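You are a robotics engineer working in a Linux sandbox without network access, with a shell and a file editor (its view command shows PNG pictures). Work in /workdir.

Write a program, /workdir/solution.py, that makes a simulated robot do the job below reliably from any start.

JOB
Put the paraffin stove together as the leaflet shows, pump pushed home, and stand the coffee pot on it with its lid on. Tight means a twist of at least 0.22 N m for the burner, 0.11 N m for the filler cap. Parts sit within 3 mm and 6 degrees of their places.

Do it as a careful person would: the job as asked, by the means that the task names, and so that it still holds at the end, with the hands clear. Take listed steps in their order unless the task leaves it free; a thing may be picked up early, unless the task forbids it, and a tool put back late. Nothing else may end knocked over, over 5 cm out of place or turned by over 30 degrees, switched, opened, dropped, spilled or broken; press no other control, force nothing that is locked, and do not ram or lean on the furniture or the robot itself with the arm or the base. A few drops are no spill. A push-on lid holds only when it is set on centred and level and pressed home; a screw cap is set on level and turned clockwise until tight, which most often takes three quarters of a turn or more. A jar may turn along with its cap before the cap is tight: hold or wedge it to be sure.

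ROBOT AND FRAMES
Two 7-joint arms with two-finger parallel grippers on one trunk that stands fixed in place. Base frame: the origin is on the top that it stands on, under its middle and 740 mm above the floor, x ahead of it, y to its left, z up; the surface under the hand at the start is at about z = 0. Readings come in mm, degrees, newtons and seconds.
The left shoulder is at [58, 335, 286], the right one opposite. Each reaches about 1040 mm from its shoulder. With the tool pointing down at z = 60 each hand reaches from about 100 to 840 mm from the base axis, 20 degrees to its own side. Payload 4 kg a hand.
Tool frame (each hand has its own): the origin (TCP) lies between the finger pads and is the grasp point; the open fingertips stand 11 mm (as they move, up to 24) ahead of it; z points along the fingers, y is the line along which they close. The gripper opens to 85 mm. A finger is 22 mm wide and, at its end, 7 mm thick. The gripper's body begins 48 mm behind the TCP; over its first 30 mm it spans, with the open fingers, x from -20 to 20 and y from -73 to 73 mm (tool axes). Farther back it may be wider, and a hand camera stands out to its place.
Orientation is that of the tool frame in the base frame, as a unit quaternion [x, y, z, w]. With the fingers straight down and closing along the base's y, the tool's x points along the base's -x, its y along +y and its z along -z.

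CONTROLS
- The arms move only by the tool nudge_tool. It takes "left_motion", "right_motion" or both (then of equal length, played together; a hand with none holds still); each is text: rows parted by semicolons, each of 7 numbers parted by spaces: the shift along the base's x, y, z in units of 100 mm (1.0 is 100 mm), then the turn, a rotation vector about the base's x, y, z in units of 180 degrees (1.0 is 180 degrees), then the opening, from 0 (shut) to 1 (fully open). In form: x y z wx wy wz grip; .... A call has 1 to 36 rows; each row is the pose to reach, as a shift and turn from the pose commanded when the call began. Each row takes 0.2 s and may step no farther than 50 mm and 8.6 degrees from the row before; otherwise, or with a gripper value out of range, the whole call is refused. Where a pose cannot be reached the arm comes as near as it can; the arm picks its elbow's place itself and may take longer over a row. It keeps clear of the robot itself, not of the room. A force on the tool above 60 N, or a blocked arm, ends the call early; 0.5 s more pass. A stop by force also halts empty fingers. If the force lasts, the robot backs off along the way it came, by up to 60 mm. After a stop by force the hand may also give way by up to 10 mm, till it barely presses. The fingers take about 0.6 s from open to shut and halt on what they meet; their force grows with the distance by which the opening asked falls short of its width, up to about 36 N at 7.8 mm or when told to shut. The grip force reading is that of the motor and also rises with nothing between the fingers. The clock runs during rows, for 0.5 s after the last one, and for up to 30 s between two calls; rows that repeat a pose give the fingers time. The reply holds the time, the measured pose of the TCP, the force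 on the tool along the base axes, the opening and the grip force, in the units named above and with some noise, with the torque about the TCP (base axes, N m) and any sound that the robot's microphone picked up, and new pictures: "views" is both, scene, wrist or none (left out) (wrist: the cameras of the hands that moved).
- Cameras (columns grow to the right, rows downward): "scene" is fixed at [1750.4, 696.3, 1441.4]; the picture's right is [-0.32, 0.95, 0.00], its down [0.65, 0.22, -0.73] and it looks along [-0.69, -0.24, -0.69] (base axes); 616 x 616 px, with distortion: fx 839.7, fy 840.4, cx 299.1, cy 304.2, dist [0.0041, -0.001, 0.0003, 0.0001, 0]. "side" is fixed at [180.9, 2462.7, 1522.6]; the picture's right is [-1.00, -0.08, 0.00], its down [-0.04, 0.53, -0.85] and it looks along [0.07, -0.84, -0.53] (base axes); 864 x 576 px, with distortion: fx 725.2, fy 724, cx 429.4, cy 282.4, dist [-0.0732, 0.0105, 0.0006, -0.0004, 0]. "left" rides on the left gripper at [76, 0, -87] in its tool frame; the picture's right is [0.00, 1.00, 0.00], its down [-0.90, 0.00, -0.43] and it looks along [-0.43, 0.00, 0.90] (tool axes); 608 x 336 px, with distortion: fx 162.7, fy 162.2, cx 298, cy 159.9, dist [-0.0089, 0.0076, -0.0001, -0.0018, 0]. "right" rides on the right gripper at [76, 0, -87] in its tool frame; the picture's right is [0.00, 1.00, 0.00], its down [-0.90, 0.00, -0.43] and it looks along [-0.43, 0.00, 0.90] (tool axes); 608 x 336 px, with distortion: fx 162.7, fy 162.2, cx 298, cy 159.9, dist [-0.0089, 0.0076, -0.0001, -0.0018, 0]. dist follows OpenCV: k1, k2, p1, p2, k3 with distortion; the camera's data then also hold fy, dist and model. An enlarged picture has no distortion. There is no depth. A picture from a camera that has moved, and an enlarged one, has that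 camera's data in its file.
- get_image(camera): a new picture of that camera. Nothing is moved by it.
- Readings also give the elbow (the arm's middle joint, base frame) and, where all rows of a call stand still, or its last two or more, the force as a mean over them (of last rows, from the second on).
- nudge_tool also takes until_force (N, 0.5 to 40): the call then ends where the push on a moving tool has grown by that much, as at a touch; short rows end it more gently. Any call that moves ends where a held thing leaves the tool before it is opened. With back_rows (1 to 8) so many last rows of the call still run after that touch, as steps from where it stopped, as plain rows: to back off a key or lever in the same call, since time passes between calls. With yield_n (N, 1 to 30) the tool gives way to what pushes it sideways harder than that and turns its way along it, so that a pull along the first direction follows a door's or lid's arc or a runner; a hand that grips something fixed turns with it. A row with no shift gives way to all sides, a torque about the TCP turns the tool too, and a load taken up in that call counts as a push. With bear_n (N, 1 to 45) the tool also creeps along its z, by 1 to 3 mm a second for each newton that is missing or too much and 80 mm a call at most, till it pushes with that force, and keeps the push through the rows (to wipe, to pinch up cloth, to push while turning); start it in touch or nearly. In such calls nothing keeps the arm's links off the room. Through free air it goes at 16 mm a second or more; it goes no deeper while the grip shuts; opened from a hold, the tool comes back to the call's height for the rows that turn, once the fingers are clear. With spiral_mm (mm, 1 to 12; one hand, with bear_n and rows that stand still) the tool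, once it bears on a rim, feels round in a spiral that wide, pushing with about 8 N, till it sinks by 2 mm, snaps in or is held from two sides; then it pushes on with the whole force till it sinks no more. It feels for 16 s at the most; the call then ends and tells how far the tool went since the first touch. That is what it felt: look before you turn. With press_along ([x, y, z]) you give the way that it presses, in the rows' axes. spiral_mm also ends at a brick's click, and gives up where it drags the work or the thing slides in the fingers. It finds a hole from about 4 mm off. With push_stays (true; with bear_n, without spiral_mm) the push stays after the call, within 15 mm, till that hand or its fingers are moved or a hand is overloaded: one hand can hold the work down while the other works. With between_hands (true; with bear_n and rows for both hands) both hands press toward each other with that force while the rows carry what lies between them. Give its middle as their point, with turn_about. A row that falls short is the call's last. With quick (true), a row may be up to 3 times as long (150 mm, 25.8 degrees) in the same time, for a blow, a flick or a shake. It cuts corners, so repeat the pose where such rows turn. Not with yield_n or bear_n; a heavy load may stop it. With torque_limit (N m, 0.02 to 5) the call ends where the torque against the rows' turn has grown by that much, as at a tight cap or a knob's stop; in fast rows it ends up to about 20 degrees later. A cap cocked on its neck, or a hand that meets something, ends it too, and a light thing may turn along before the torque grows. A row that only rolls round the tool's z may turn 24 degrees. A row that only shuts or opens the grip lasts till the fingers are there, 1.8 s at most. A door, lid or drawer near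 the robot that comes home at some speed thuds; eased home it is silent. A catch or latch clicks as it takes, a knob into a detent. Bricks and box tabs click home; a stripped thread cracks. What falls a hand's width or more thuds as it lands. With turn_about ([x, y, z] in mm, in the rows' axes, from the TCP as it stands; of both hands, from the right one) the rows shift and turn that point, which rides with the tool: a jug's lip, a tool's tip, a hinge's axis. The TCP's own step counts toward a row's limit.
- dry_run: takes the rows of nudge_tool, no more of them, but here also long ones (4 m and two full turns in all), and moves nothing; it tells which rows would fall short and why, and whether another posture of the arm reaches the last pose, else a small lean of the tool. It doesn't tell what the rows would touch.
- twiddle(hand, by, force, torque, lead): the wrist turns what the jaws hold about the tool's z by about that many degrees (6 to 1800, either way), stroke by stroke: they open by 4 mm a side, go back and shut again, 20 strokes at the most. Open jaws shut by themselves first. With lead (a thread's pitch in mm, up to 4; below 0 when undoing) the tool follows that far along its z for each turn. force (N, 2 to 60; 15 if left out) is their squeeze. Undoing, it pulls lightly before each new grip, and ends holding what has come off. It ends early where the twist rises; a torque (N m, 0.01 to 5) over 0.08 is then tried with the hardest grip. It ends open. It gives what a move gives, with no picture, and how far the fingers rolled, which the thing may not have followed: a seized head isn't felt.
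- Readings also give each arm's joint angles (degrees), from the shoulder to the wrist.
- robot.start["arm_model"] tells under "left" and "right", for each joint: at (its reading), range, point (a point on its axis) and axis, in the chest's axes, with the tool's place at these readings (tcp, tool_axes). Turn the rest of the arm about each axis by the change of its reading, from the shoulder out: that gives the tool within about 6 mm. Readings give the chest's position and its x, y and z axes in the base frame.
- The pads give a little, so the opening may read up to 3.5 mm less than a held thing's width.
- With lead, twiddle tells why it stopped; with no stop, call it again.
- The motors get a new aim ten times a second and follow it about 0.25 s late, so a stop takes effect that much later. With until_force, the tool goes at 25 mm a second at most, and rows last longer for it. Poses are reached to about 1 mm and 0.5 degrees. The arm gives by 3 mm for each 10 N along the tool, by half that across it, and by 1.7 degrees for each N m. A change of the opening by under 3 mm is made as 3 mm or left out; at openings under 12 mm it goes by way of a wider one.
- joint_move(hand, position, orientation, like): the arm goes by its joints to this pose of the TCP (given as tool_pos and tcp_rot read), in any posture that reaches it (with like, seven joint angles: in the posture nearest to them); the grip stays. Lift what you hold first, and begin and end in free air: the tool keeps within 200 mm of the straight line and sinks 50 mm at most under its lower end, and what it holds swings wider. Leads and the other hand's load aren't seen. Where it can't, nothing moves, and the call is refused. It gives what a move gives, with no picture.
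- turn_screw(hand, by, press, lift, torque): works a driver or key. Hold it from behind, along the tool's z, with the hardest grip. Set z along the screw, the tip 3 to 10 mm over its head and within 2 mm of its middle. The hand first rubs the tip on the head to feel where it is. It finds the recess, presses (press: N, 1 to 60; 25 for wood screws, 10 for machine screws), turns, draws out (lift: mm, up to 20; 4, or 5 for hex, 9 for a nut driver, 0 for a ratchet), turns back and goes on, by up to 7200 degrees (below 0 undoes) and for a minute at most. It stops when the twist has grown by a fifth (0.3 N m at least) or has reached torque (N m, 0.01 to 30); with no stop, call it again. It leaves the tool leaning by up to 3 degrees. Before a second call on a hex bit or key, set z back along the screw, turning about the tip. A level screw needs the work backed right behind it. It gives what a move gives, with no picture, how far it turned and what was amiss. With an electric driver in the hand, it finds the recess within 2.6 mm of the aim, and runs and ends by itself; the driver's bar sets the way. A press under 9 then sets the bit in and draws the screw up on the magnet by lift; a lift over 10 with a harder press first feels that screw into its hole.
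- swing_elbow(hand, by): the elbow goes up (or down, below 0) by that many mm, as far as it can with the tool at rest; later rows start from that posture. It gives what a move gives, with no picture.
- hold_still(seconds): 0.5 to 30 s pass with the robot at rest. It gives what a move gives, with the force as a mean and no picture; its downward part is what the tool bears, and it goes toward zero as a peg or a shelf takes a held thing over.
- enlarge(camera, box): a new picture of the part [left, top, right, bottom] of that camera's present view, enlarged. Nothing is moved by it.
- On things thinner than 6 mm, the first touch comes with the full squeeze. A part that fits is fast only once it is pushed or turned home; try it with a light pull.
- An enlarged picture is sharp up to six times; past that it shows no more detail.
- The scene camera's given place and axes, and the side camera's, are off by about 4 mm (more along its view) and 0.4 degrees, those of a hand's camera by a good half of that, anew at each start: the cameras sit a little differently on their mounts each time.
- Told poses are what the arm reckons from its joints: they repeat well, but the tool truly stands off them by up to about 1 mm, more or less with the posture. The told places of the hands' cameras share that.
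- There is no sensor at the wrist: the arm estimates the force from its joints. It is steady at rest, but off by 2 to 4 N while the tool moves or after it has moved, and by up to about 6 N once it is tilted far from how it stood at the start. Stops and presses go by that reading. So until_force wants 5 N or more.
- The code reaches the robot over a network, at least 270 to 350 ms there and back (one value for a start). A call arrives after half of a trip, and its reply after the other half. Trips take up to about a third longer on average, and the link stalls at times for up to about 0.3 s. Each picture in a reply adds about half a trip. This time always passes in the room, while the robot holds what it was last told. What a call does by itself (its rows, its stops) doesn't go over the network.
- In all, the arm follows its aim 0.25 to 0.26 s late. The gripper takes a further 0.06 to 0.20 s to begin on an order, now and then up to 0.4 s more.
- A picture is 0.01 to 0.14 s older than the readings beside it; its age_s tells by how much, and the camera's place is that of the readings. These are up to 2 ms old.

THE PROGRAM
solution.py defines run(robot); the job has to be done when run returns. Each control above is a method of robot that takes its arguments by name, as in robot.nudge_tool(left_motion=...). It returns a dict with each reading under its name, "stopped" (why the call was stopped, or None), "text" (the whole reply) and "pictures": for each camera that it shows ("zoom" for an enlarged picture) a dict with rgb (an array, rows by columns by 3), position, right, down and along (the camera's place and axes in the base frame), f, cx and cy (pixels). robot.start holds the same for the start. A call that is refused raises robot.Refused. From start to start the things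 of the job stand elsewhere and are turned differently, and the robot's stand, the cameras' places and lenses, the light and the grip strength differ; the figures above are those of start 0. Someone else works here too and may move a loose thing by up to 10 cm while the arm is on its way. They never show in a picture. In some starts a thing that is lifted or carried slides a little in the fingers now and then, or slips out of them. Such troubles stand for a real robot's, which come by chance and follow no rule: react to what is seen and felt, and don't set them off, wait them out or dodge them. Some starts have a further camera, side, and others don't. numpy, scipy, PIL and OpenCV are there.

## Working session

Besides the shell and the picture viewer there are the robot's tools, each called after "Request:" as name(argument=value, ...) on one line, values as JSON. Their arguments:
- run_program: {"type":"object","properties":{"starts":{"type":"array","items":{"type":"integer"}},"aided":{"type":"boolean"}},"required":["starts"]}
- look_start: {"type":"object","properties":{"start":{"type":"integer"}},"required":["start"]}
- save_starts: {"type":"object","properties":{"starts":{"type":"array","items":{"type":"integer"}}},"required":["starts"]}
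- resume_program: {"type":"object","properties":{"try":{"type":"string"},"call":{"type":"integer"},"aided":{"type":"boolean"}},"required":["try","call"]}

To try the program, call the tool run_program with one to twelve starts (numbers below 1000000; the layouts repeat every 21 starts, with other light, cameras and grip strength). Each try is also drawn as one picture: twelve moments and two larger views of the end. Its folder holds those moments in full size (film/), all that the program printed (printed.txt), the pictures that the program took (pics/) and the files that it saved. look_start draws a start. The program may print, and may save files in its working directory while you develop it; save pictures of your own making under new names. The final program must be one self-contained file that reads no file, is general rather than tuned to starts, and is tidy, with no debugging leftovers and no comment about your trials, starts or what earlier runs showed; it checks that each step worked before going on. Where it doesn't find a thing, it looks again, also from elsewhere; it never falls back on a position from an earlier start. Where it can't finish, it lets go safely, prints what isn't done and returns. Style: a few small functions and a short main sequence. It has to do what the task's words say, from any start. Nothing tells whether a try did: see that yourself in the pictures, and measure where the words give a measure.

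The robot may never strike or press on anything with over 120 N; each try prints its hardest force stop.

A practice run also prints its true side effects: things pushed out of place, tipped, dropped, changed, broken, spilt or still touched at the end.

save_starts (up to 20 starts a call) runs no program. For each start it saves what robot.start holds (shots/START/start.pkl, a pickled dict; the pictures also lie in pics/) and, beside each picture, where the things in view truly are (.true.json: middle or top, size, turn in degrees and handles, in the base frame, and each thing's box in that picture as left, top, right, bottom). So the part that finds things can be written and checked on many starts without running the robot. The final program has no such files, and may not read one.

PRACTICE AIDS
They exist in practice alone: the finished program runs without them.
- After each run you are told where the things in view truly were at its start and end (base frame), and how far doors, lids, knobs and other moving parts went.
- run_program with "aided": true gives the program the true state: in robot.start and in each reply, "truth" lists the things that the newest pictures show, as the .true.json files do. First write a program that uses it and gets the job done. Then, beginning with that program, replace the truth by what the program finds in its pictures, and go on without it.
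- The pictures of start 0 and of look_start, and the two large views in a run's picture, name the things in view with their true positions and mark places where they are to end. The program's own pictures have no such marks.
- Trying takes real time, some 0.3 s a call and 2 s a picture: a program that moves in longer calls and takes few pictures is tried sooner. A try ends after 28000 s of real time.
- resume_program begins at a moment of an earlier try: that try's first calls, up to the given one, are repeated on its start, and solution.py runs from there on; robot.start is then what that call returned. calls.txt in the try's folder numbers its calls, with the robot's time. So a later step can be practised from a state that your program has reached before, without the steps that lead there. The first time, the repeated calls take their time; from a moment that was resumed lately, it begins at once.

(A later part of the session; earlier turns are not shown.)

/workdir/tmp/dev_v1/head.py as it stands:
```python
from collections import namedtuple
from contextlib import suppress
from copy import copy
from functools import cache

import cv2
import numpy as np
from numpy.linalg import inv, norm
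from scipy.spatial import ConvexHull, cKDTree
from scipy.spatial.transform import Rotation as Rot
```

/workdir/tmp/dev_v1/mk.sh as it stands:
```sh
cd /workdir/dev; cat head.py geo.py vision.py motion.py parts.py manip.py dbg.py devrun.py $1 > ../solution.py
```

```bash
cd /workdir && grep -h -B4 "slipped" runs/025_start74/log.txt | cut -c1-330; grep -l "left the\|leaves\|slipped" runs/*/log.txt | head -20;  grep -h "no longer\|left the tool\|has left" runs/*/log.txt | sed -E 's/F=.*w=/w=/' | cut -c1-200 | head
```

```text
#321 t=854.3 nudge_tool  L p=[339.3, 299.7, 55.4] F=[1.8, 0.3, -1.4] T=[-0.08, 0.66, 0.01] w=67.3 g=0.1 
#322 t=856.3 nudge_tool {'until_force': 12} L p=[317.8, 299.3, 33.8] F=[1.5, -1.2, -2.5] T=[-0.05, 0.87, -0.21] w=67.3 g=0.1 
#323 t=858.2 nudge_tool  L p=[318.0, 299.2, 34.1] F=[1.3, -1.0, -2.5] T=[-0.09, 0.83, -0.18] w=47.7 g=39.0 
#324 t=859.8 nudge_tool  L p=[318.0, 299.3, 81.4] F=[1.8, -1.7, -1.6] T=[-0.08, 0.79, -0.15] w=0.0 g=29.9 stopped in row 5 (left hand): the held thing left the tool; the commanded pose is now the measured one
!!!! FAILED the burner slipped out of the fingers
runs/020_start17/log.txt
runs/020_start4/log.txt
runs/022_start4/log.txt
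runs/025_start74/log.txt
#39 t=137.9 joint_move  L p=[172.3, -102.9, 247.6] w=0.0 q=[75, 21, -1, 92, 0, 66, -122] heard: thud | stopped (left hand): the held thing left the tool; the commanded pose is now the measured one
#57 t=183.5 nudge_tool  R p=[192.5, -120.9, 95.5] w=26.9 stopped in row 2 (right hand): the held thing left the tool; the commanded pose is now the measured one
#64 t=207.2 nudge_tool  R p=[315.1, -540.9, 153.7] w=0.0 stopped in row 7 (right hand): the held thing left the tool; the commanded pose is now the measured one
#66 t=194.6 nudge_tool  L p=[646.1, 576.9, 157.1] w=0.0 stopped in row 7 (left hand): the held thing left the tool; the commanded pose is now the measured one
#74 t=126.5 nudge_tool  L p=[574.1, 587.5, 157.0] w=0.0 g=34.2 stopped in row 7 (left hand): the held thing left the tool; the commanded pose is now the measured one
#324 t=859.8 nudge_tool  L p=[318.0, 299.3, 81.4] w=0.0 g=29.9 stopped in row 5 (left hand): the held thing left the tool; the commanded pose is now the measured one
```

```bash
cd /workdir && grep -c spiralled runs/02[45]*/log.txt | paste -s; for s in 42 44 45 46 47 48 50 64 74; do sed '/^trouble/,$d' runs/025_start$s/log.txt | grep "located" | sed -E 's/ +located ([a-z ]+) (0\.[0-9]+).*/\1 \2/; s/(.{3})[a-z]* ([a-z]{3})[a-z]* /\1\2 /' | paste -s -d'|' | cut -c1-250; done; grep -h "located" runs/025_start*/log.txt | sed -E 's/ +located ([a-z ]+) (0\.[0-9]+).*/\2 \1/' | sort | head -40 | paste -s -d'|'; grep -h lowered runs/025_start4[247]/log.txt | paste -s | tr -d 'a-z '
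```

```text
runs/024_start43/log.txt:0	runs/024_start49/log.txt:1	runs/024_start53/log.txt:0	runs/025_start42/log.txt:0	runs/025_start44/log.txt:0	runs/025_start45/log.txt:0	runs/025_start46/log.txt:0	runs/025_start47/log.txt:0	runs/025_start48/log.txt:0	runs/025_start50/log.txt:0	runs/025_start64/log.txt:0	runs/025_start74/log.txt:0
tank 0.64|pot 0.55|ring 0.57|legsta 0.56|lid 0.55|pumres 0.41|pumres 0.41|peg 0.63|spicup 0.64|larcap 0.63|filcap 0.52|burner 0.66|smacap 0.58
tank 0.60|pot 0.58|ring 0.72|legsta 0.56|lid 0.65|pumres 0.45|peg 0.56|spicup 0.73|larcap 0.67|filcap 0.72|burner 0.67|smacap 0.68
tank 0.65|pot 0.59|ring 0.68|legsta 0.52|lid 0.71|pumres 0.47|peg 0.70|spicup 0.69|larcap 0.64|filcap 0.55
tank 0.57|pot 0.53|ring 0.60|legsta 0.60|lid 0.53|pumres 0.42|pumres 0.36|pumres 0.13|peg 0.52|spicup 0.57|larcap 0.50|filcap 0.65|burner 0.69|smacap 0.55
tank 0.68|pot 0.60|ring 0.72|legsta 0.64|lid 0.76|pumres 0.43|pumres 0.42|peg 0.58|spicup 0.62|larcap 0.52|filcap 0.68|burner 0.71|smacap 0.54
tank 0.66|pot 0.57|ring 0.72|legsta 0.60|lid 0.69|pumres 0.46|peg 0.56|spicup 0.65|larcap 0.56|filcap 0.56|burner 0.68|smacap 0.67
tank 0.65|pot 0.58|ring 0.59|legsta 0.63|lid 0.75|pumres 0.42|pumres 0.43|peg 0.55|spicup 0.60|larcap 0.66|filcap 0.64|burner 0.24|smacap 0.52|burner 0.19|burner 0.13|burner 0.18|burner 0.23
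tank 0.65|pot 0.58|ring 0.62|legsta 0.60|lid 0.75|pumres 0.42|pumres 0.43|peg 0.53|spicup 0.74|larcap 0.60|filcap 0.65|burner 0.59|smacap 0.59
tank 0.59|pot 0.58|ring 0.42|legsta 0.55|lid 0.68|pumres 0.43|pumres 0.38|peg 0.52|spicup 0.59|larcap 0.57|filcap 0.69|burner 0.52|smacap 0.67
0.04 lid|0.13 burner|0.13 pump rest|0.18 burner|0.19 burner|0.23 burner|0.24 burner|0.30 burner|0.35 tank|0.35 tank|0.35 tank|0.35 tank|0.35 tank|0.35 tank|0.35 tank|0.35 tank|0.35 tank|0.35 tank|0.35 tank|0.36 pump rest|0.36 tank|0.36 tank|0.36 tank|0.38 pump rest|0.38 tank|0.38 tank|0.38 tank|0.39 ring|0.39 tank|0.39 tank|0.39 tank|0.39 tank|0.40 tank|0.40 tank|0.40 tank|0.40 tank|0.41 pump rest|0.41 pump rest|0.41 tank|0.41 tank
5.47	1.42	5.88	0.1	0.18	-0.33	0.49	1.28	-0.63	1.62	1.39	-0.97	4.12	4.71	0.02	6.77	0.73	-0.35	0.15	1.13	0.53	1.99	0.07	-0.87	5.42	0.19	6.24	1.18	0.29	-0.65	1.12	2.04	-3.13
```

```bash
cd /workdir && wc -l dev/*.py && cat dev/mk.sh
```

```text
    21 dev/a1.py
    44 dev/base0.py
    59 dev/bundle.py
    57 dev/dbg.py
    68 dev/devrun.py
    44 dev/e1.py
    24 dev/e2.py
    26 dev/e3.py
    44 dev/e4.py
    28 dev/e5.py
    22 dev/e6.py
    36 dev/e7.py
    27 dev/e8.py
    15 dev/e9.py
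     8 dev/ed.py
   137 dev/find.py
   172 dev/geo.py
    12 dev/head.py
     1 dev/lib.py
    80 dev/look.py
    86 dev/main.py
   220 dev/manip.py
    93 dev/mock.py
    12 dev/mont.py
   364 dev/motion.py
     1 dev/none.py
    25 dev/par.py
   113 dev/parts.py
   180 dev/plan.py
    18 dev/rv.py
    18 dev/stack.py
     8 dev/sv.py
    25 dev/truth.py
   171 dev/vision.py
    30 dev/x.py
  2289 total
cd /workdir/dev; for f in head geo vision motion parts look find plan manip main; do cat $f.py; echo; echo; done > ../solution.py; cat dbg.py devrun.py $1 >> ../solution.py
```

```bash
cd /workdir && cat dev/head.py dev/geo.py dev/vision.py dev/parts.py
```

```text
from collections import namedtuple
from contextlib import suppress
from copy import copy
from functools import cache, cached_property
from itertools import compress

import cv2
import numpy as np
from numpy.linalg import inv, norm
from scipy.spatial import ConvexHull, cKDTree
from scipy.spatial.transform import Rotation as Rot

# ---------------------------------------------------------------- geometry

X, Y, Z = np.eye(3)


def unit(v):
    return v / (np.linalg.norm(v, axis=-1, keepdims=True) + 1e-12)


def frame(p=(0, 0, 0), R=np.eye(3)):
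    T = np.eye(4)
    T[:3, :3], T[:3, 3] = R, p
    return T


def shift(x=0, y=0, z=0):
    return frame((x, y, z))


def turn(axis, degrees):
    return frame(R=Rot.from_rotvec(unit(np.asarray(axis, float)) * np.radians(degrees)).as_matrix())


def apply(T, points):
    return np.asarray(points, float) @ T[:3, :3].T + T[:3, 3]


def grid(x=0, y=0, z=0, step=2):
    """Shifts in those steps, up to those distances either way."""
    axes = [np.arange(-(reach // step), reach // step + 1) * step for reach in (x, y, z)]
    return np.array([frame(p) for p in np.stack(np.meshgrid(*axes), -1).reshape(-1, 3)])


def turns(axis, reach, step):
    """Turns in those steps, up to that angle either way."""
    return np.array([turn(axis, angle) for angle in np.arange(-(reach // step), reach // step + 1) * step])


def product(A, B):
    """Each pose of A followed by each of B."""
    return (A[:, None] @ B).reshape(-1, 4, 4)


def exact(T):
    """The pose in full precision, with its axes made square."""
    return frame(T[:3, 3], Rot.from_matrix(T[:3, :3]).as_matrix())


def twisted(T, v):
    """T after a small shift v[:3] and turn v[3:] (radians) in its own axes."""
    return T @ frame(v[:3], Rot.from_rotvec(v[3:]).as_matrix())


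def between(A, B, fraction):
    swing = Rot.from_matrix(B[:3, :3] @ A[:3, :3].T).as_rotvec()
    return frame(A[:3, 3] + fraction * (B[:3, 3] - A[:3, 3]), Rot.from_rotvec(fraction * swing).as_matrix() @ A[:3, :3])


def apart(A, B):
    """Distance (mm) and angle (degrees) between two poses."""
    return norm(A[:3, 3] - B[:3, 3]), np.degrees(Rot.from_matrix(A[:3, :3].T @ B[:3, :3]).magnitude())


def tilt(T):
    """Degrees by which the z axis of a pose (or of each of an array of poses) is off the vertical."""
    return np.degrees(np.arccos(np.minimum(1, np.abs(T[..., 2, 2]))))


def lathe(*profile, n=32):
    """Corners of a round body from its (radius, height) pairs."""
    a = np.arange(n) * 2 * np.pi / n
    return np.vstack([np.c_[r * np.cos(a), r * np.sin(a), np.full(n, z)] for r, z in profile])


def box(x0, x1, y0, y1, z0, z1):
    return np.array([(x, y, z) for x in (x0, x1) for y in (y0, y1) for z in (z0, z1)], float)


def plate(outline, thickness):
    return np.array([(x, y, z) for x, z in outline for y in (-thickness / 2, thickness / 2)], float)


def rod(a, b, r0, r1=None):
    a, b = np.asarray(a, float), np.asarray(b, float)
    R = Rot.align_vectors([b - a], [Z])[0].as_matrix()
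    return apply(frame(a, R), lathe((r0, 0), (r1 or r0, np.linalg.norm(b - a)), n=12))


def oblong(x0, x1, y0, y1, z):
    return np.array([(x0, y0, z), (x1, y0, z), (x1, y1, z), (x0, y1, z)], float)


def surface_points(a, b, c):
    n = int(max(norm(b - a), norm(c - a), norm(c - b)) / 4) + 1
    i, j = np.triu_indices(n + 1)
    return a + np.outer(i / n, b - a) + np.outer(1 - j / n, c - a)


def thinned(points, cell):
    return points[np.unique(np.floor(points / cell), axis=0, return_index=True)[1]]


class Shape:
    """A thing made of convex pieces; loops are further edges on upward faces (holes, rims)."""

    def __init__(self, pieces, loops=(), step=1.5, symmetric=False):
        self.pieces, self.loops, self.planes, edges = list(pieces), list(loops), [], []
        for corners in pieces:
            hull = ConvexHull(corners)
            self.planes.append(np.unique(hull.equations.round(4), axis=0))
            normals = hull.equations[:, :3]
            for i, (face, others) in enumerate(zip(hull.simplices, hull.neighbors)):
                for k, j in enumerate(others):
                    if j > i and normals[i] @ normals[j] < 0.9999:
                        edges.append((*corners[np.delete(face, k)], normals[i], normals[j]))
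        for loop in loops:
            up = unit(np.cross(loop, np.roll(loop, -1, 0)).sum(0))
            edges += [(a, b, up, 0 * up) for a, b in zip(loop, np.roll(loop, -1, 0))]
        a, b, n1, n2 = np.array(edges).transpose(1, 0, 2)
        length = np.linalg.norm(b - a, axis=1)
        count = np.maximum(1, np.rint(length / step)).astype(int)
        of = np.repeat(np.arange(len(a)), count)
        along = np.concatenate([(np.arange(c) + 0.5) / c for c in count])[:, None]
        self.points, self.tangents = a[of] + along * (b - a)[of], unit(b - a)[of]
        self.n1, self.n2, self.length = n1[of], n2[of], (length / count)[of]
        self.crease = (self.n1 * self.n2).sum(1) < 0.6
        self.corners = np.vstack(pieces)
        low, high = self.corners.min(0), self.corners.max(0)
        self.middle, self.radius, self.symmetric, self.samples = (low + high) / 2, norm(high - low) / 2, symmetric, {}
        self.marks = np.array([low, high, low * [1, 0, 0] + high * [0, 1, 1]]) * ([0, 0, 1] if symmetric else 1)

    @cached_property
    def skin(self):
        """Points all over the surface."""
        return thinned(np.vstack([surface_points(*piece[face]) for piece in self.pieces for face in ConvexHull(piece).simplices]), 4)

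    def joined(self, other, *poses):
        """This shape together with another one in each of the poses."""
        return Shape(self.pieces + [apply(pose, piece) for pose in poses for piece in other.pieces],
                     self.loops + [apply(pose, loop) for pose in poses for loop in other.loops])

    def hides(self, eye, points):
        """Which points lie behind or within the shape, seen from the eye (all in its own frame)."""
        hidden = np.zeros(len(points), bool)
        for planes in self.planes:
            start = planes[:, :3] @ eye + planes[:, 3] + 0.15
            rate = (points - eye) @ planes[:, :3].T
            t = -start / np.where(np.abs(rate) < 1e-9, 1e-9, rate)
            enter = np.where(rate <= -1e-9, t, 0).max(1)
            hidden |= enter < np.minimum(1, np.where(rate > -1e-9, t, 1).min(1))
        return hidden

    def edges(self, eye):
        """Indices of the edge points that the eye sees, and which of them are on an outline."""
        ray = unit(eye - self.points)
        f1, f2 = (ray * self.n1).sum(1), (ray * self.n2).sum(1)
        outline = f1 * f2 < 0
        index = np.flatnonzero(outline | (self.crease & (np.maximum(f1, f2) > 0.1)))
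        index = index[~self.hides(eye, self.points[index])]
        return index, outline[index]

    def sample(self, key, eye, count):
        """Indices of that many points spread over the edges that the eye sees; they are kept for eyes of the same key."""
        if (key, count) not in self.samples:
            index, outline = self.edges(eye)
            weight = np.cumsum(self.length[index] * np.where(outline, 1, 0.5))
            self.samples[key, count] = index[np.searchsorted(weight, (np.arange(count) + 0.5) / count * weight[-1])]
        return self.samples[key, count]

    def lying(self, angle):
        """Its pose on a table when it is tipped by that angle about its x."""
        return shift(z=max(0, -apply(turn(X, angle), self.corners)[:, 2].min())) @ turn(X, angle)
# ---------------------------------------------------------------- fitting shapes to pictures

class View:
    """An enlarged picture from a hand's camera; mount is that camera's correction (shared, 4 x 4)."""

    def __init__(self, picture, mount):
        axes = np.c_[picture["right"], picture["down"], picture["along"]]
        self.told = frame(picture["position"], Rot.from_matrix(axes).as_matrix())
        self.mount, self.f, self.centre = mount, picture["f"], np.array([picture["cx"], picture["cy"]])
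        self.rgb, self.size = picture["rgb"], np.array(picture["rgb"].shape[1::-1])
        self.lab = cv2.GaussianBlur(cv2.cvtColor(np.float32(self.rgb) / 255, cv2.COLOR_RGB2Lab), (0, 0), 0.7)
        self.blockers, self.overlooked = [], []

    @property
    def pose(self):
        return self.told @ self.mount

    def project(self, points):
        local = apply(inv(self.pose), points)
        return self.centre + self.f * local[..., :2] / np.maximum(local[..., 2:], 1)

    def within(self, pixels, margin=3):
        return ((pixels > margin) & (pixels < self.size - 1 - margin)).all(-1)

    def open_pixels(self):
        """A mask of the pixels that lie inside the picture's border and away from the pieces that are to be overlooked."""
        mask = np.zeros(self.size[::-1], np.uint8)
        mask[2:-2, 2:-2] = 1
        for piece in self.overlooked:
            cv2.fillConvexPoly(mask, cv2.convexHull(np.int32(self.project(piece).clip(-1e4, 1e4))), 0)
        return cv2.erode(mask, np.ones((11, 11)))

    def clear(self, points):
        """Which points are in the picture and not behind something known."""
        clear = self.within(self.project(points))
        for shape, pose in self.blockers:
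            clear[clear] = ~shape.hides(apply(inv(pose), self.pose[:3, 3]), apply(inv(pose), points[clear]))
        return clear


def pick_from(image, pixels):
    """Interpolated values of an image at an array (n, m, 2) of pixels."""
    return cv2.remap(image, np.float32(pixels), None, cv2.INTER_LINEAR, borderMode=cv2.BORDER_REPLICATE)


class Trace:
    """The edge points of a shape in one view, and the picture's edges near each of them."""

    def __init__(self, shape, pose, view, reach):
        eye = apply(inv(pose), view.pose[:3, 3])
        index, outline = shape.edges(eye)
        keep = view.clear(apply(pose, shape.points[index]))
        index, outline = index[keep], outline[keep]
        self.view, self.local = view, shape.points[index]
        world = apply(pose, self.local)
        self.pixels = view.project(world)
        self.scale = view.f / max(30, apply(inv(view.pose), pose[:3, 3])[2])
        step = view.project(apply(pose, self.local + 0.1 * shape.tangents[index])) - self.pixels
        self.tangent = unit(step)
        self.normal = self.tangent[:, ::-1] * [1, -1]
        self.weight = shape.length[index] * norm(step, axis=1) * 10 / self.scale * np.where(outline, 1, 0.5)
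        self.offsets = self.strength = np.zeros((0, 1))
        if len(index):
            self.find_edges(int(reach * self.scale) + 3)

    def find_edges(self, half):
        s = np.arange(-half, half + 1.0)
        line = self.pixels[:, None] + s[:, None] * self.normal[:, None]
        lab = sum(pick_from(self.view.lab, line + k * self.tangent[:, None]) for k in (-2, -1, 0, 1, 2)) / 5
        g = norm(lab[:, 2:] - lab[:, :-2], axis=2) / 2
        before, here, after = g[:, :-2], g[:, 1:-1], g[:, 2:]
        peak = (here > before) & (here >= after)
        self.offsets = s[2:-2] + 0.5 * (before - after) / np.minimum(before - 2 * here + after, -1e-6) * peak
        self.strength = peak * here ** 2 / (here ** 2 + 1.5 ** 2) * (0.7 + 0.3 * here / (here + 5))

    def residuals(self, pose, sigma):
        """Distance (px) from each point to the edges near it, and how well each is matched (0 to 1)."""
        moved = ((self.view.project(apply(pose, self.local)) - self.pixels) * self.normal).sum(1)
        gap = self.offsets - moved[:, None]
        near = self.strength * np.exp(-0.5 * (gap / max(0.8, sigma * self.scale)) ** 2)
        return (near * gap).sum(1) / (near.sum(1) + 1e-9), near.max(1)

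    def slopes(self, pose):
        """How the points move along their normals with a twist of the shape, and of the camera."""
        camera = self.view.pose
        p = apply(inv(camera) @ pose, self.local)
        g = np.c_[self.normal, -(self.normal * p[:, :2]).sum(1) / p[:, 2]] * self.view.f / p[:, 2:]
        h = g @ camera[:3, :3].T @ pose[:3, :3]
        return np.c_[h, np.cross(self.local, h)], -np.c_[g, np.cross(p, g)]


def refine(shape, pose, views, spread, reach=2.0, about=None, mount=None, play=0):
    """Fits a pose to the views; spread is how far (mm, degrees) each of its six freedoms may be off, in its own axes
    or in those of the pose "about". With mount, that camera correction is fitted as well, within about play mm.
    Gives the pose and the share of its edges that were found."""
    spread = np.r_[spread, np.multiply([1, 1, 1, 0.1, 0.1, 0.1], play)]
    axes = np.eye(12)
    if about is not None:
        own = inv(about) @ pose
        axes[:3, :3] = axes[3:6, 3:6] = own[:3, :3]
        axes[:3, 3:6] = np.cross(own[:3, 3], own[:3, :3].T).T
    axes /= (spread * np.tile([1, 1, 1] + [np.pi / 180] * 3, 2) + 1e-5)[:, None]
    prior, total = axes.T @ axes, np.zeros(12)
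    for start, end in ((reach / 2, reach / 4), (reach / 4, 0.2)):
        traces = [t for t in (Trace(shape, pose, view, 2.5 * start) for view in views) if len(t.local)]
        for sigma in np.geomspace(start, end, 8):
            H, b = prior, -prior @ total
            for trace in traces:
                gap, match = trace.residuals(pose, sigma)
                J = np.hstack(trace.slopes(pose))
                w = trace.weight * match / (match + 0.2) / (3 * trace.scale * max(sigma, 0.3)) ** 2
                H, b = H + J.T @ (J * w[:, None]), b + J.T @ (w * gap)
            step = np.linalg.solve(H, b)
            total += step
            pose = twisted(pose, step[:6])
            if mount is not None:
                mount[:] = twisted(mount, step[6:])
    found = sum(t.weight @ t.residuals(pose, 0.4)[1] for t in traces)
    return pose, found / (sum(t.weight.sum() for t in traces) + 10)


def edge_maps(view, blur):
    """For each of eight directions, how clear an edge runs that way within blur pixels of each pixel."""
    lab = cv2.GaussianBlur(view.lab, (0, 0), max(0.3, blur / 4))
    gx, gy = (cv2.Sobel(lab, cv2.CV_32F, dx, 1 - dx) / 8 for dx in (1, 0))
    xx, yy, xy = (gx * gx).sum(2), (gy * gy).sum(2), (gx * gy).sum(2)
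    power, across = np.hypot(xx - yy, 2 * xy), np.arctan2(2 * xy, xx - yy)
    strength = power / (power + 1.5 ** 2) * (0.7 + 0.3 * power / (power + 25))
    strength *= (power > 0.5 * cv2.dilate(power, np.ones((3, 3)))) * view.open_pixels()
    disc = cv2.getStructuringElement(cv2.MORPH_ELLIPSE, (2 * round(blur) + 1,) * 2)
    maps = np.array([cv2.dilate(strength * np.maximum(0, -np.cos(across - k * np.pi / 4)) ** 3, disc) for k in range(8)], np.float32)
    maps -= 0.5 * np.roll(maps, 4, 0)
    return np.array([cv2.GaussianBlur(m, (0, 0), blur / 2) for m in maps])


def matches(shape, poses, view, maps, count):
    """How well about count of the shape's edge points lie on edges of the view, in each of many poses."""
    scores, middles = np.zeros(len(poses)), poses[:, :3, :3] @ np.float32(shape.middle) + poses[:, :3, 3]
    near = np.flatnonzero(view.within(view.project(middles), -shape.radius * view.f / max(30, view.pose[2, 3] - middles[0, 2])))
    local = np.float32(inv(view.pose)) @ np.float32(poses[near])
    eyes = -np.einsum("nji,nj->ni", local[:, :3, :3], local[:, :3, 3])
    keys = np.round(6 * unit(eyes - shape.middle)) @ [1, 20, 400]
    order = np.argsort(keys)
    for group in np.split(order, np.flatnonzero(np.diff(keys[order])) + 1) if len(near) else ():
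        index = shape.sample(keys[group[0]], eyes[group[len(group) // 2]], count)
        for part in np.array_split(group, 1 + len(group) * count // 50000):
            R = local[part, :3, :3].reshape(-1, 3)
            p, t = ((R @ np.float32(a[index].T)).reshape(len(part), 3, -1) for a in (shape.points, shape.tangents))
            p += local[part, :3, 3:]
            u, v = p[:, 0] / np.maximum(p[:, 2], 1), p[:, 1] / np.maximum(p[:, 2], 1)
            way = np.rint(np.arctan2(t[:, 1] - v * t[:, 2], t[:, 0] - u * t[:, 2]) * (8 / np.pi)).astype(int) % 8
            u, v = (np.clip(np.rint(view.f * w + float(c)), 0, int(n) - 1).astype(int) for w, c, n in zip((u, v), view.centre, view.size))
            scores[near[part]] = maps[way, v, u].mean(1)
    return scores


def search(shape, poses, views, slack, number):
    """That number of unlike poses which suit the views best, from many that lie about slack mm apart."""
    maps = []
    for view in views:
        distance = np.median(norm(poses[:, :3, 3] - view.pose[:3, 3], axis=1))
        maps.append(edge_maps(view, max(1, 0.5 * slack * view.f / distance)))
    for count, kept in ((24, max(1500, len(poses) // 15)), (150, 1500)):
        scores = sum(matches(shape, poses, view, m, count) for view, m in zip(views, maps))
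        poses = poses[np.argsort(-scores)[:kept]]
    marks, best = poses[:, :3, :3] @ shape.marks.T + poses[:, :3, 3:], []
    while len(poses) and len(best) < number:
        best.append(poses[0])
        unlike = norm(marks - marks[0], axis=1).max(1) > 2 * slack
        poses, marks = poses[unlike], marks[unlike]
    return best
# ---------------------------------------------------------------- the stove's parts (mm)

SOCKETS = [turn(Z, angle) @ shift(91) for angle in (60, 180, 300)]
FILLER_STUD = shift(-24, -46)
SPINS = np.array([turn(Z, angle) for angle in range(0, 360, 15)])
TUBE = shift(z=38) @ turn(Y, 90)


def tank_shape():
    """The pump's tube points along x."""
    body = lathe((75.3, 5.4), (82.3, 21.1), (82.3, 46.5), (76.4, 60.8), (58, 70), (10, 77), n=48)
    centre = [lathe((8.7, 70), (8.7, 90.3)), lathe((5, 90.3), (5, 102.5), (4, 103.5), n=16)]
    filler = [lathe((11, 65), (11, 77.5)), lathe((5, 77.5), (5, 87), (4, 88), n=16)]
    pieces = [body, *centre, *(apply(FILLER_STUD, piece) for piece in filler), apply(TUBE, lathe((11.1, 70), (11.1, 94.3)))]
    pieces += [apply(socket, box(-8.3, 8.3, -5.3, 5.3, 2.3, 57.9)) for socket in SOCKETS]
    return Shape(pieces, [apply(TUBE, lathe((9, 94.31))), *(apply(socket, oblong(-6.6, 6.6, -3.5, 3.5, 57.9)) for socket in SOCKETS)])


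def turned_shape(*profiles, rims=(), step=1):
    """A round thing, from the profiles of its pieces and the (radius, height) of further rims."""
    sides = 48 if max(profiles[0])[0] > 50 else 32
    return Shape([lathe(*profile, n=sides) for profile in profiles], [lathe(rim) for rim in rims], step, symmetric=True)


def pump_shape():
    """From the leather at the origin along z to the knob."""
    return turned_shape([(6.9, 0), (6.9, 10.4)], [(2.4, 10.4), (2.4, 78.5)], [(4.7, 50.6), (6.9, 56.6), (6.9, 67)],
                        [(11.4, 67), (11.4, 74.5)], [(8.3, 78.5), (9.8, 80), (9.8, 94.5), (8.3, 96)])


def burner_shape():
    return turned_shape([(10.3, 0), (10.3, 15)], [(23.5, 35.7), (23.5, 43.8)], [(23.5, 43.8), (23.5, 50)],
                        [(7, 40), (7, 55.8), (5.6, 58)], rims=[(21.5, 50)])


def leg_shape():
    """The foot is at the origin and the arm points along -x."""
    return Shape([plate([(-4.8, 0), (4.8, 0), (4.8, 164), (-1.9, 164), (-4.8, 159)], 3.8),
                  plate([(-55.9, 148.7), (-55.9, 156.2), (0, 156.2), (0, 145.6)], 3.4),
                  plate([(-11.4, 146.3), (-4.6, 138.8), (0, 150), (-11.4, 150)], 3.0),
                  plate([(-6.8, 156), (-1.9, 163.8), (0, 156)], 3.0)], step=1)


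def pot_shape():
    """The handle points along x."""
    handle = [(44, 0, 76.1), (86.3, 0, 78.6), (93.6, 0, 45.7), (87.9, 0, 33.5), (58, 0, 23.7)]
    spout = [((-58, 0, 30), 9.3), ((-77.2, 0, 47.7), 7.4), ((-83, 0, 73), 5.4), ((-95.5, 0, 88.4), 4.3)]
    pieces = [lathe((55.2, 0), (60.6, 3.5), (60.6, 37), (40.4, 90), n=48)]
    pieces += [rod(a, b, 5) for a, b in zip(handle, handle[1:])] + [rod(a, b, ra, rb) for (a, ra), (b, rb) in zip(spout, spout[1:])]
    return Shape(pieces)


def lid_shape():
    return turned_shape([(38, 0), (38, 9.5)], [(44.1, 9.5), (44.1, 11), (30, 18), (8, 23)], [(4.5, 20), (4.5, 30)],
                        [(11, 30), (11, 37.9), (7.9, 41)])


def stand_shape():
    return Shape([box(-39.7, 39.7, -74.8, 74.8, 0, 10.3)] + [box(14.5, 34.5, y - 8.5, y + 8.5, 10.3, 44.5) for y in (-50, 0, 50)])


LEG_PLACES = [shift(23.9, y, 18) @ turn(Y, -3) for y in (-50, 0, 50)]
HOLDERS = {"leg stand": ("leg", LEG_PLACES), "pump rest": ("pump", [shift(-47, 0, 20) @ turn(Y, 90)])}
ON_THE_TABLE = ["tank", "pot", "ring", "leg stand", "lid", "pump rest", "peg", "spirit cup", "large cap", "filler cap", "burner", "small cap"]
TUMBLES = {"pump": (86,), "burner": (68, 90, 0), "leg": (90, -90), "lid": (0, 140), "spirit cup": (0, 180),
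           "filler cap": (0, 90, 180), "small cap": (0, 90, 180), "large cap": (0, 90, 180)}
SHAPES = {
    "tank": tank_shape(), "pump": pump_shape(), "burner": burner_shape(), "leg": leg_shape(), "pot": pot_shape(), "lid": lid_shape(),
    "filler cap": turned_shape([(13.3, 0), (13.55, 9), (13.55, 17.2), (5, 18)]),
    "spirit cup": turned_shape([(25.2, 0), (25.2, 13.7)], rims=[(22.3, 13.7)]),
    "small cap": turned_shape([(11, 0), (11, 19), (10, 20.1)], rims=[(10, 20.11)]),
    "large cap": turned_shape([(19.6, 0), (19.6, 22.5), (18, 26.2), (3, 28)]),
    "ring": turned_shape([(80.3, 0), (80.3, 7.8)], rims=[(34.1, 7.8)], step=1.5),
    "peg": turned_shape([(27.2, 0), (27.2, 10.2)], [(4.5, 10.2), (4.5, 22)]),
    "leg stand": stand_shape(),
    "pump rest": Shape([box(-50, 50, -20, 20, 0, 5)]),
    "leaflet": Shape([np.vstack([oblong(-210, 210, -97, -95, 0), oblong(-210, 210, 46, 48, 265)])], step=6),
    "table": Shape([box(-700, 700, -440, 440, -1, 0)], step=15),
}


class Thing:
    """Something on the table or on the stove. It is lost while its pose is only a guess."""

    def __init__(self, kind, pose, lost=False):
        self.kind, self.shape, self.dropped = kind, SHAPES[kind], False
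        self.rest_at(pose)
        self.lost = lost

    def rest_at(self, pose):
        self.pose, self.level, self.rest = pose, pose[2, 3], pose

    def missed(self):
        self.lost = True
        return Failed(f"the {self.kind} is not where it was")

    @property
    def corners(self):
        return apply(self.pose, self.shape.corners)

    @property
    def middle(self):
        return apply(self.pose, self.shape.middle)

    @property
    def tumbles(self):
        """The poses in which it may come to lie on the table, apart from its turn about the vertical."""
        return [self.shape.lying(angle) for angle in TUMBLES.get(self.kind, (0,))]

    def variants(self, pose):
        """The poses in which the thing is the same as in this one."""
        level = turn(Z, np.degrees(np.arctan2(pose[2, 1], pose[2, 0])) * (tilt(pose) > 20))
        return pose @ level @ SPINS if self.shape.symmetric else pose[None]
```

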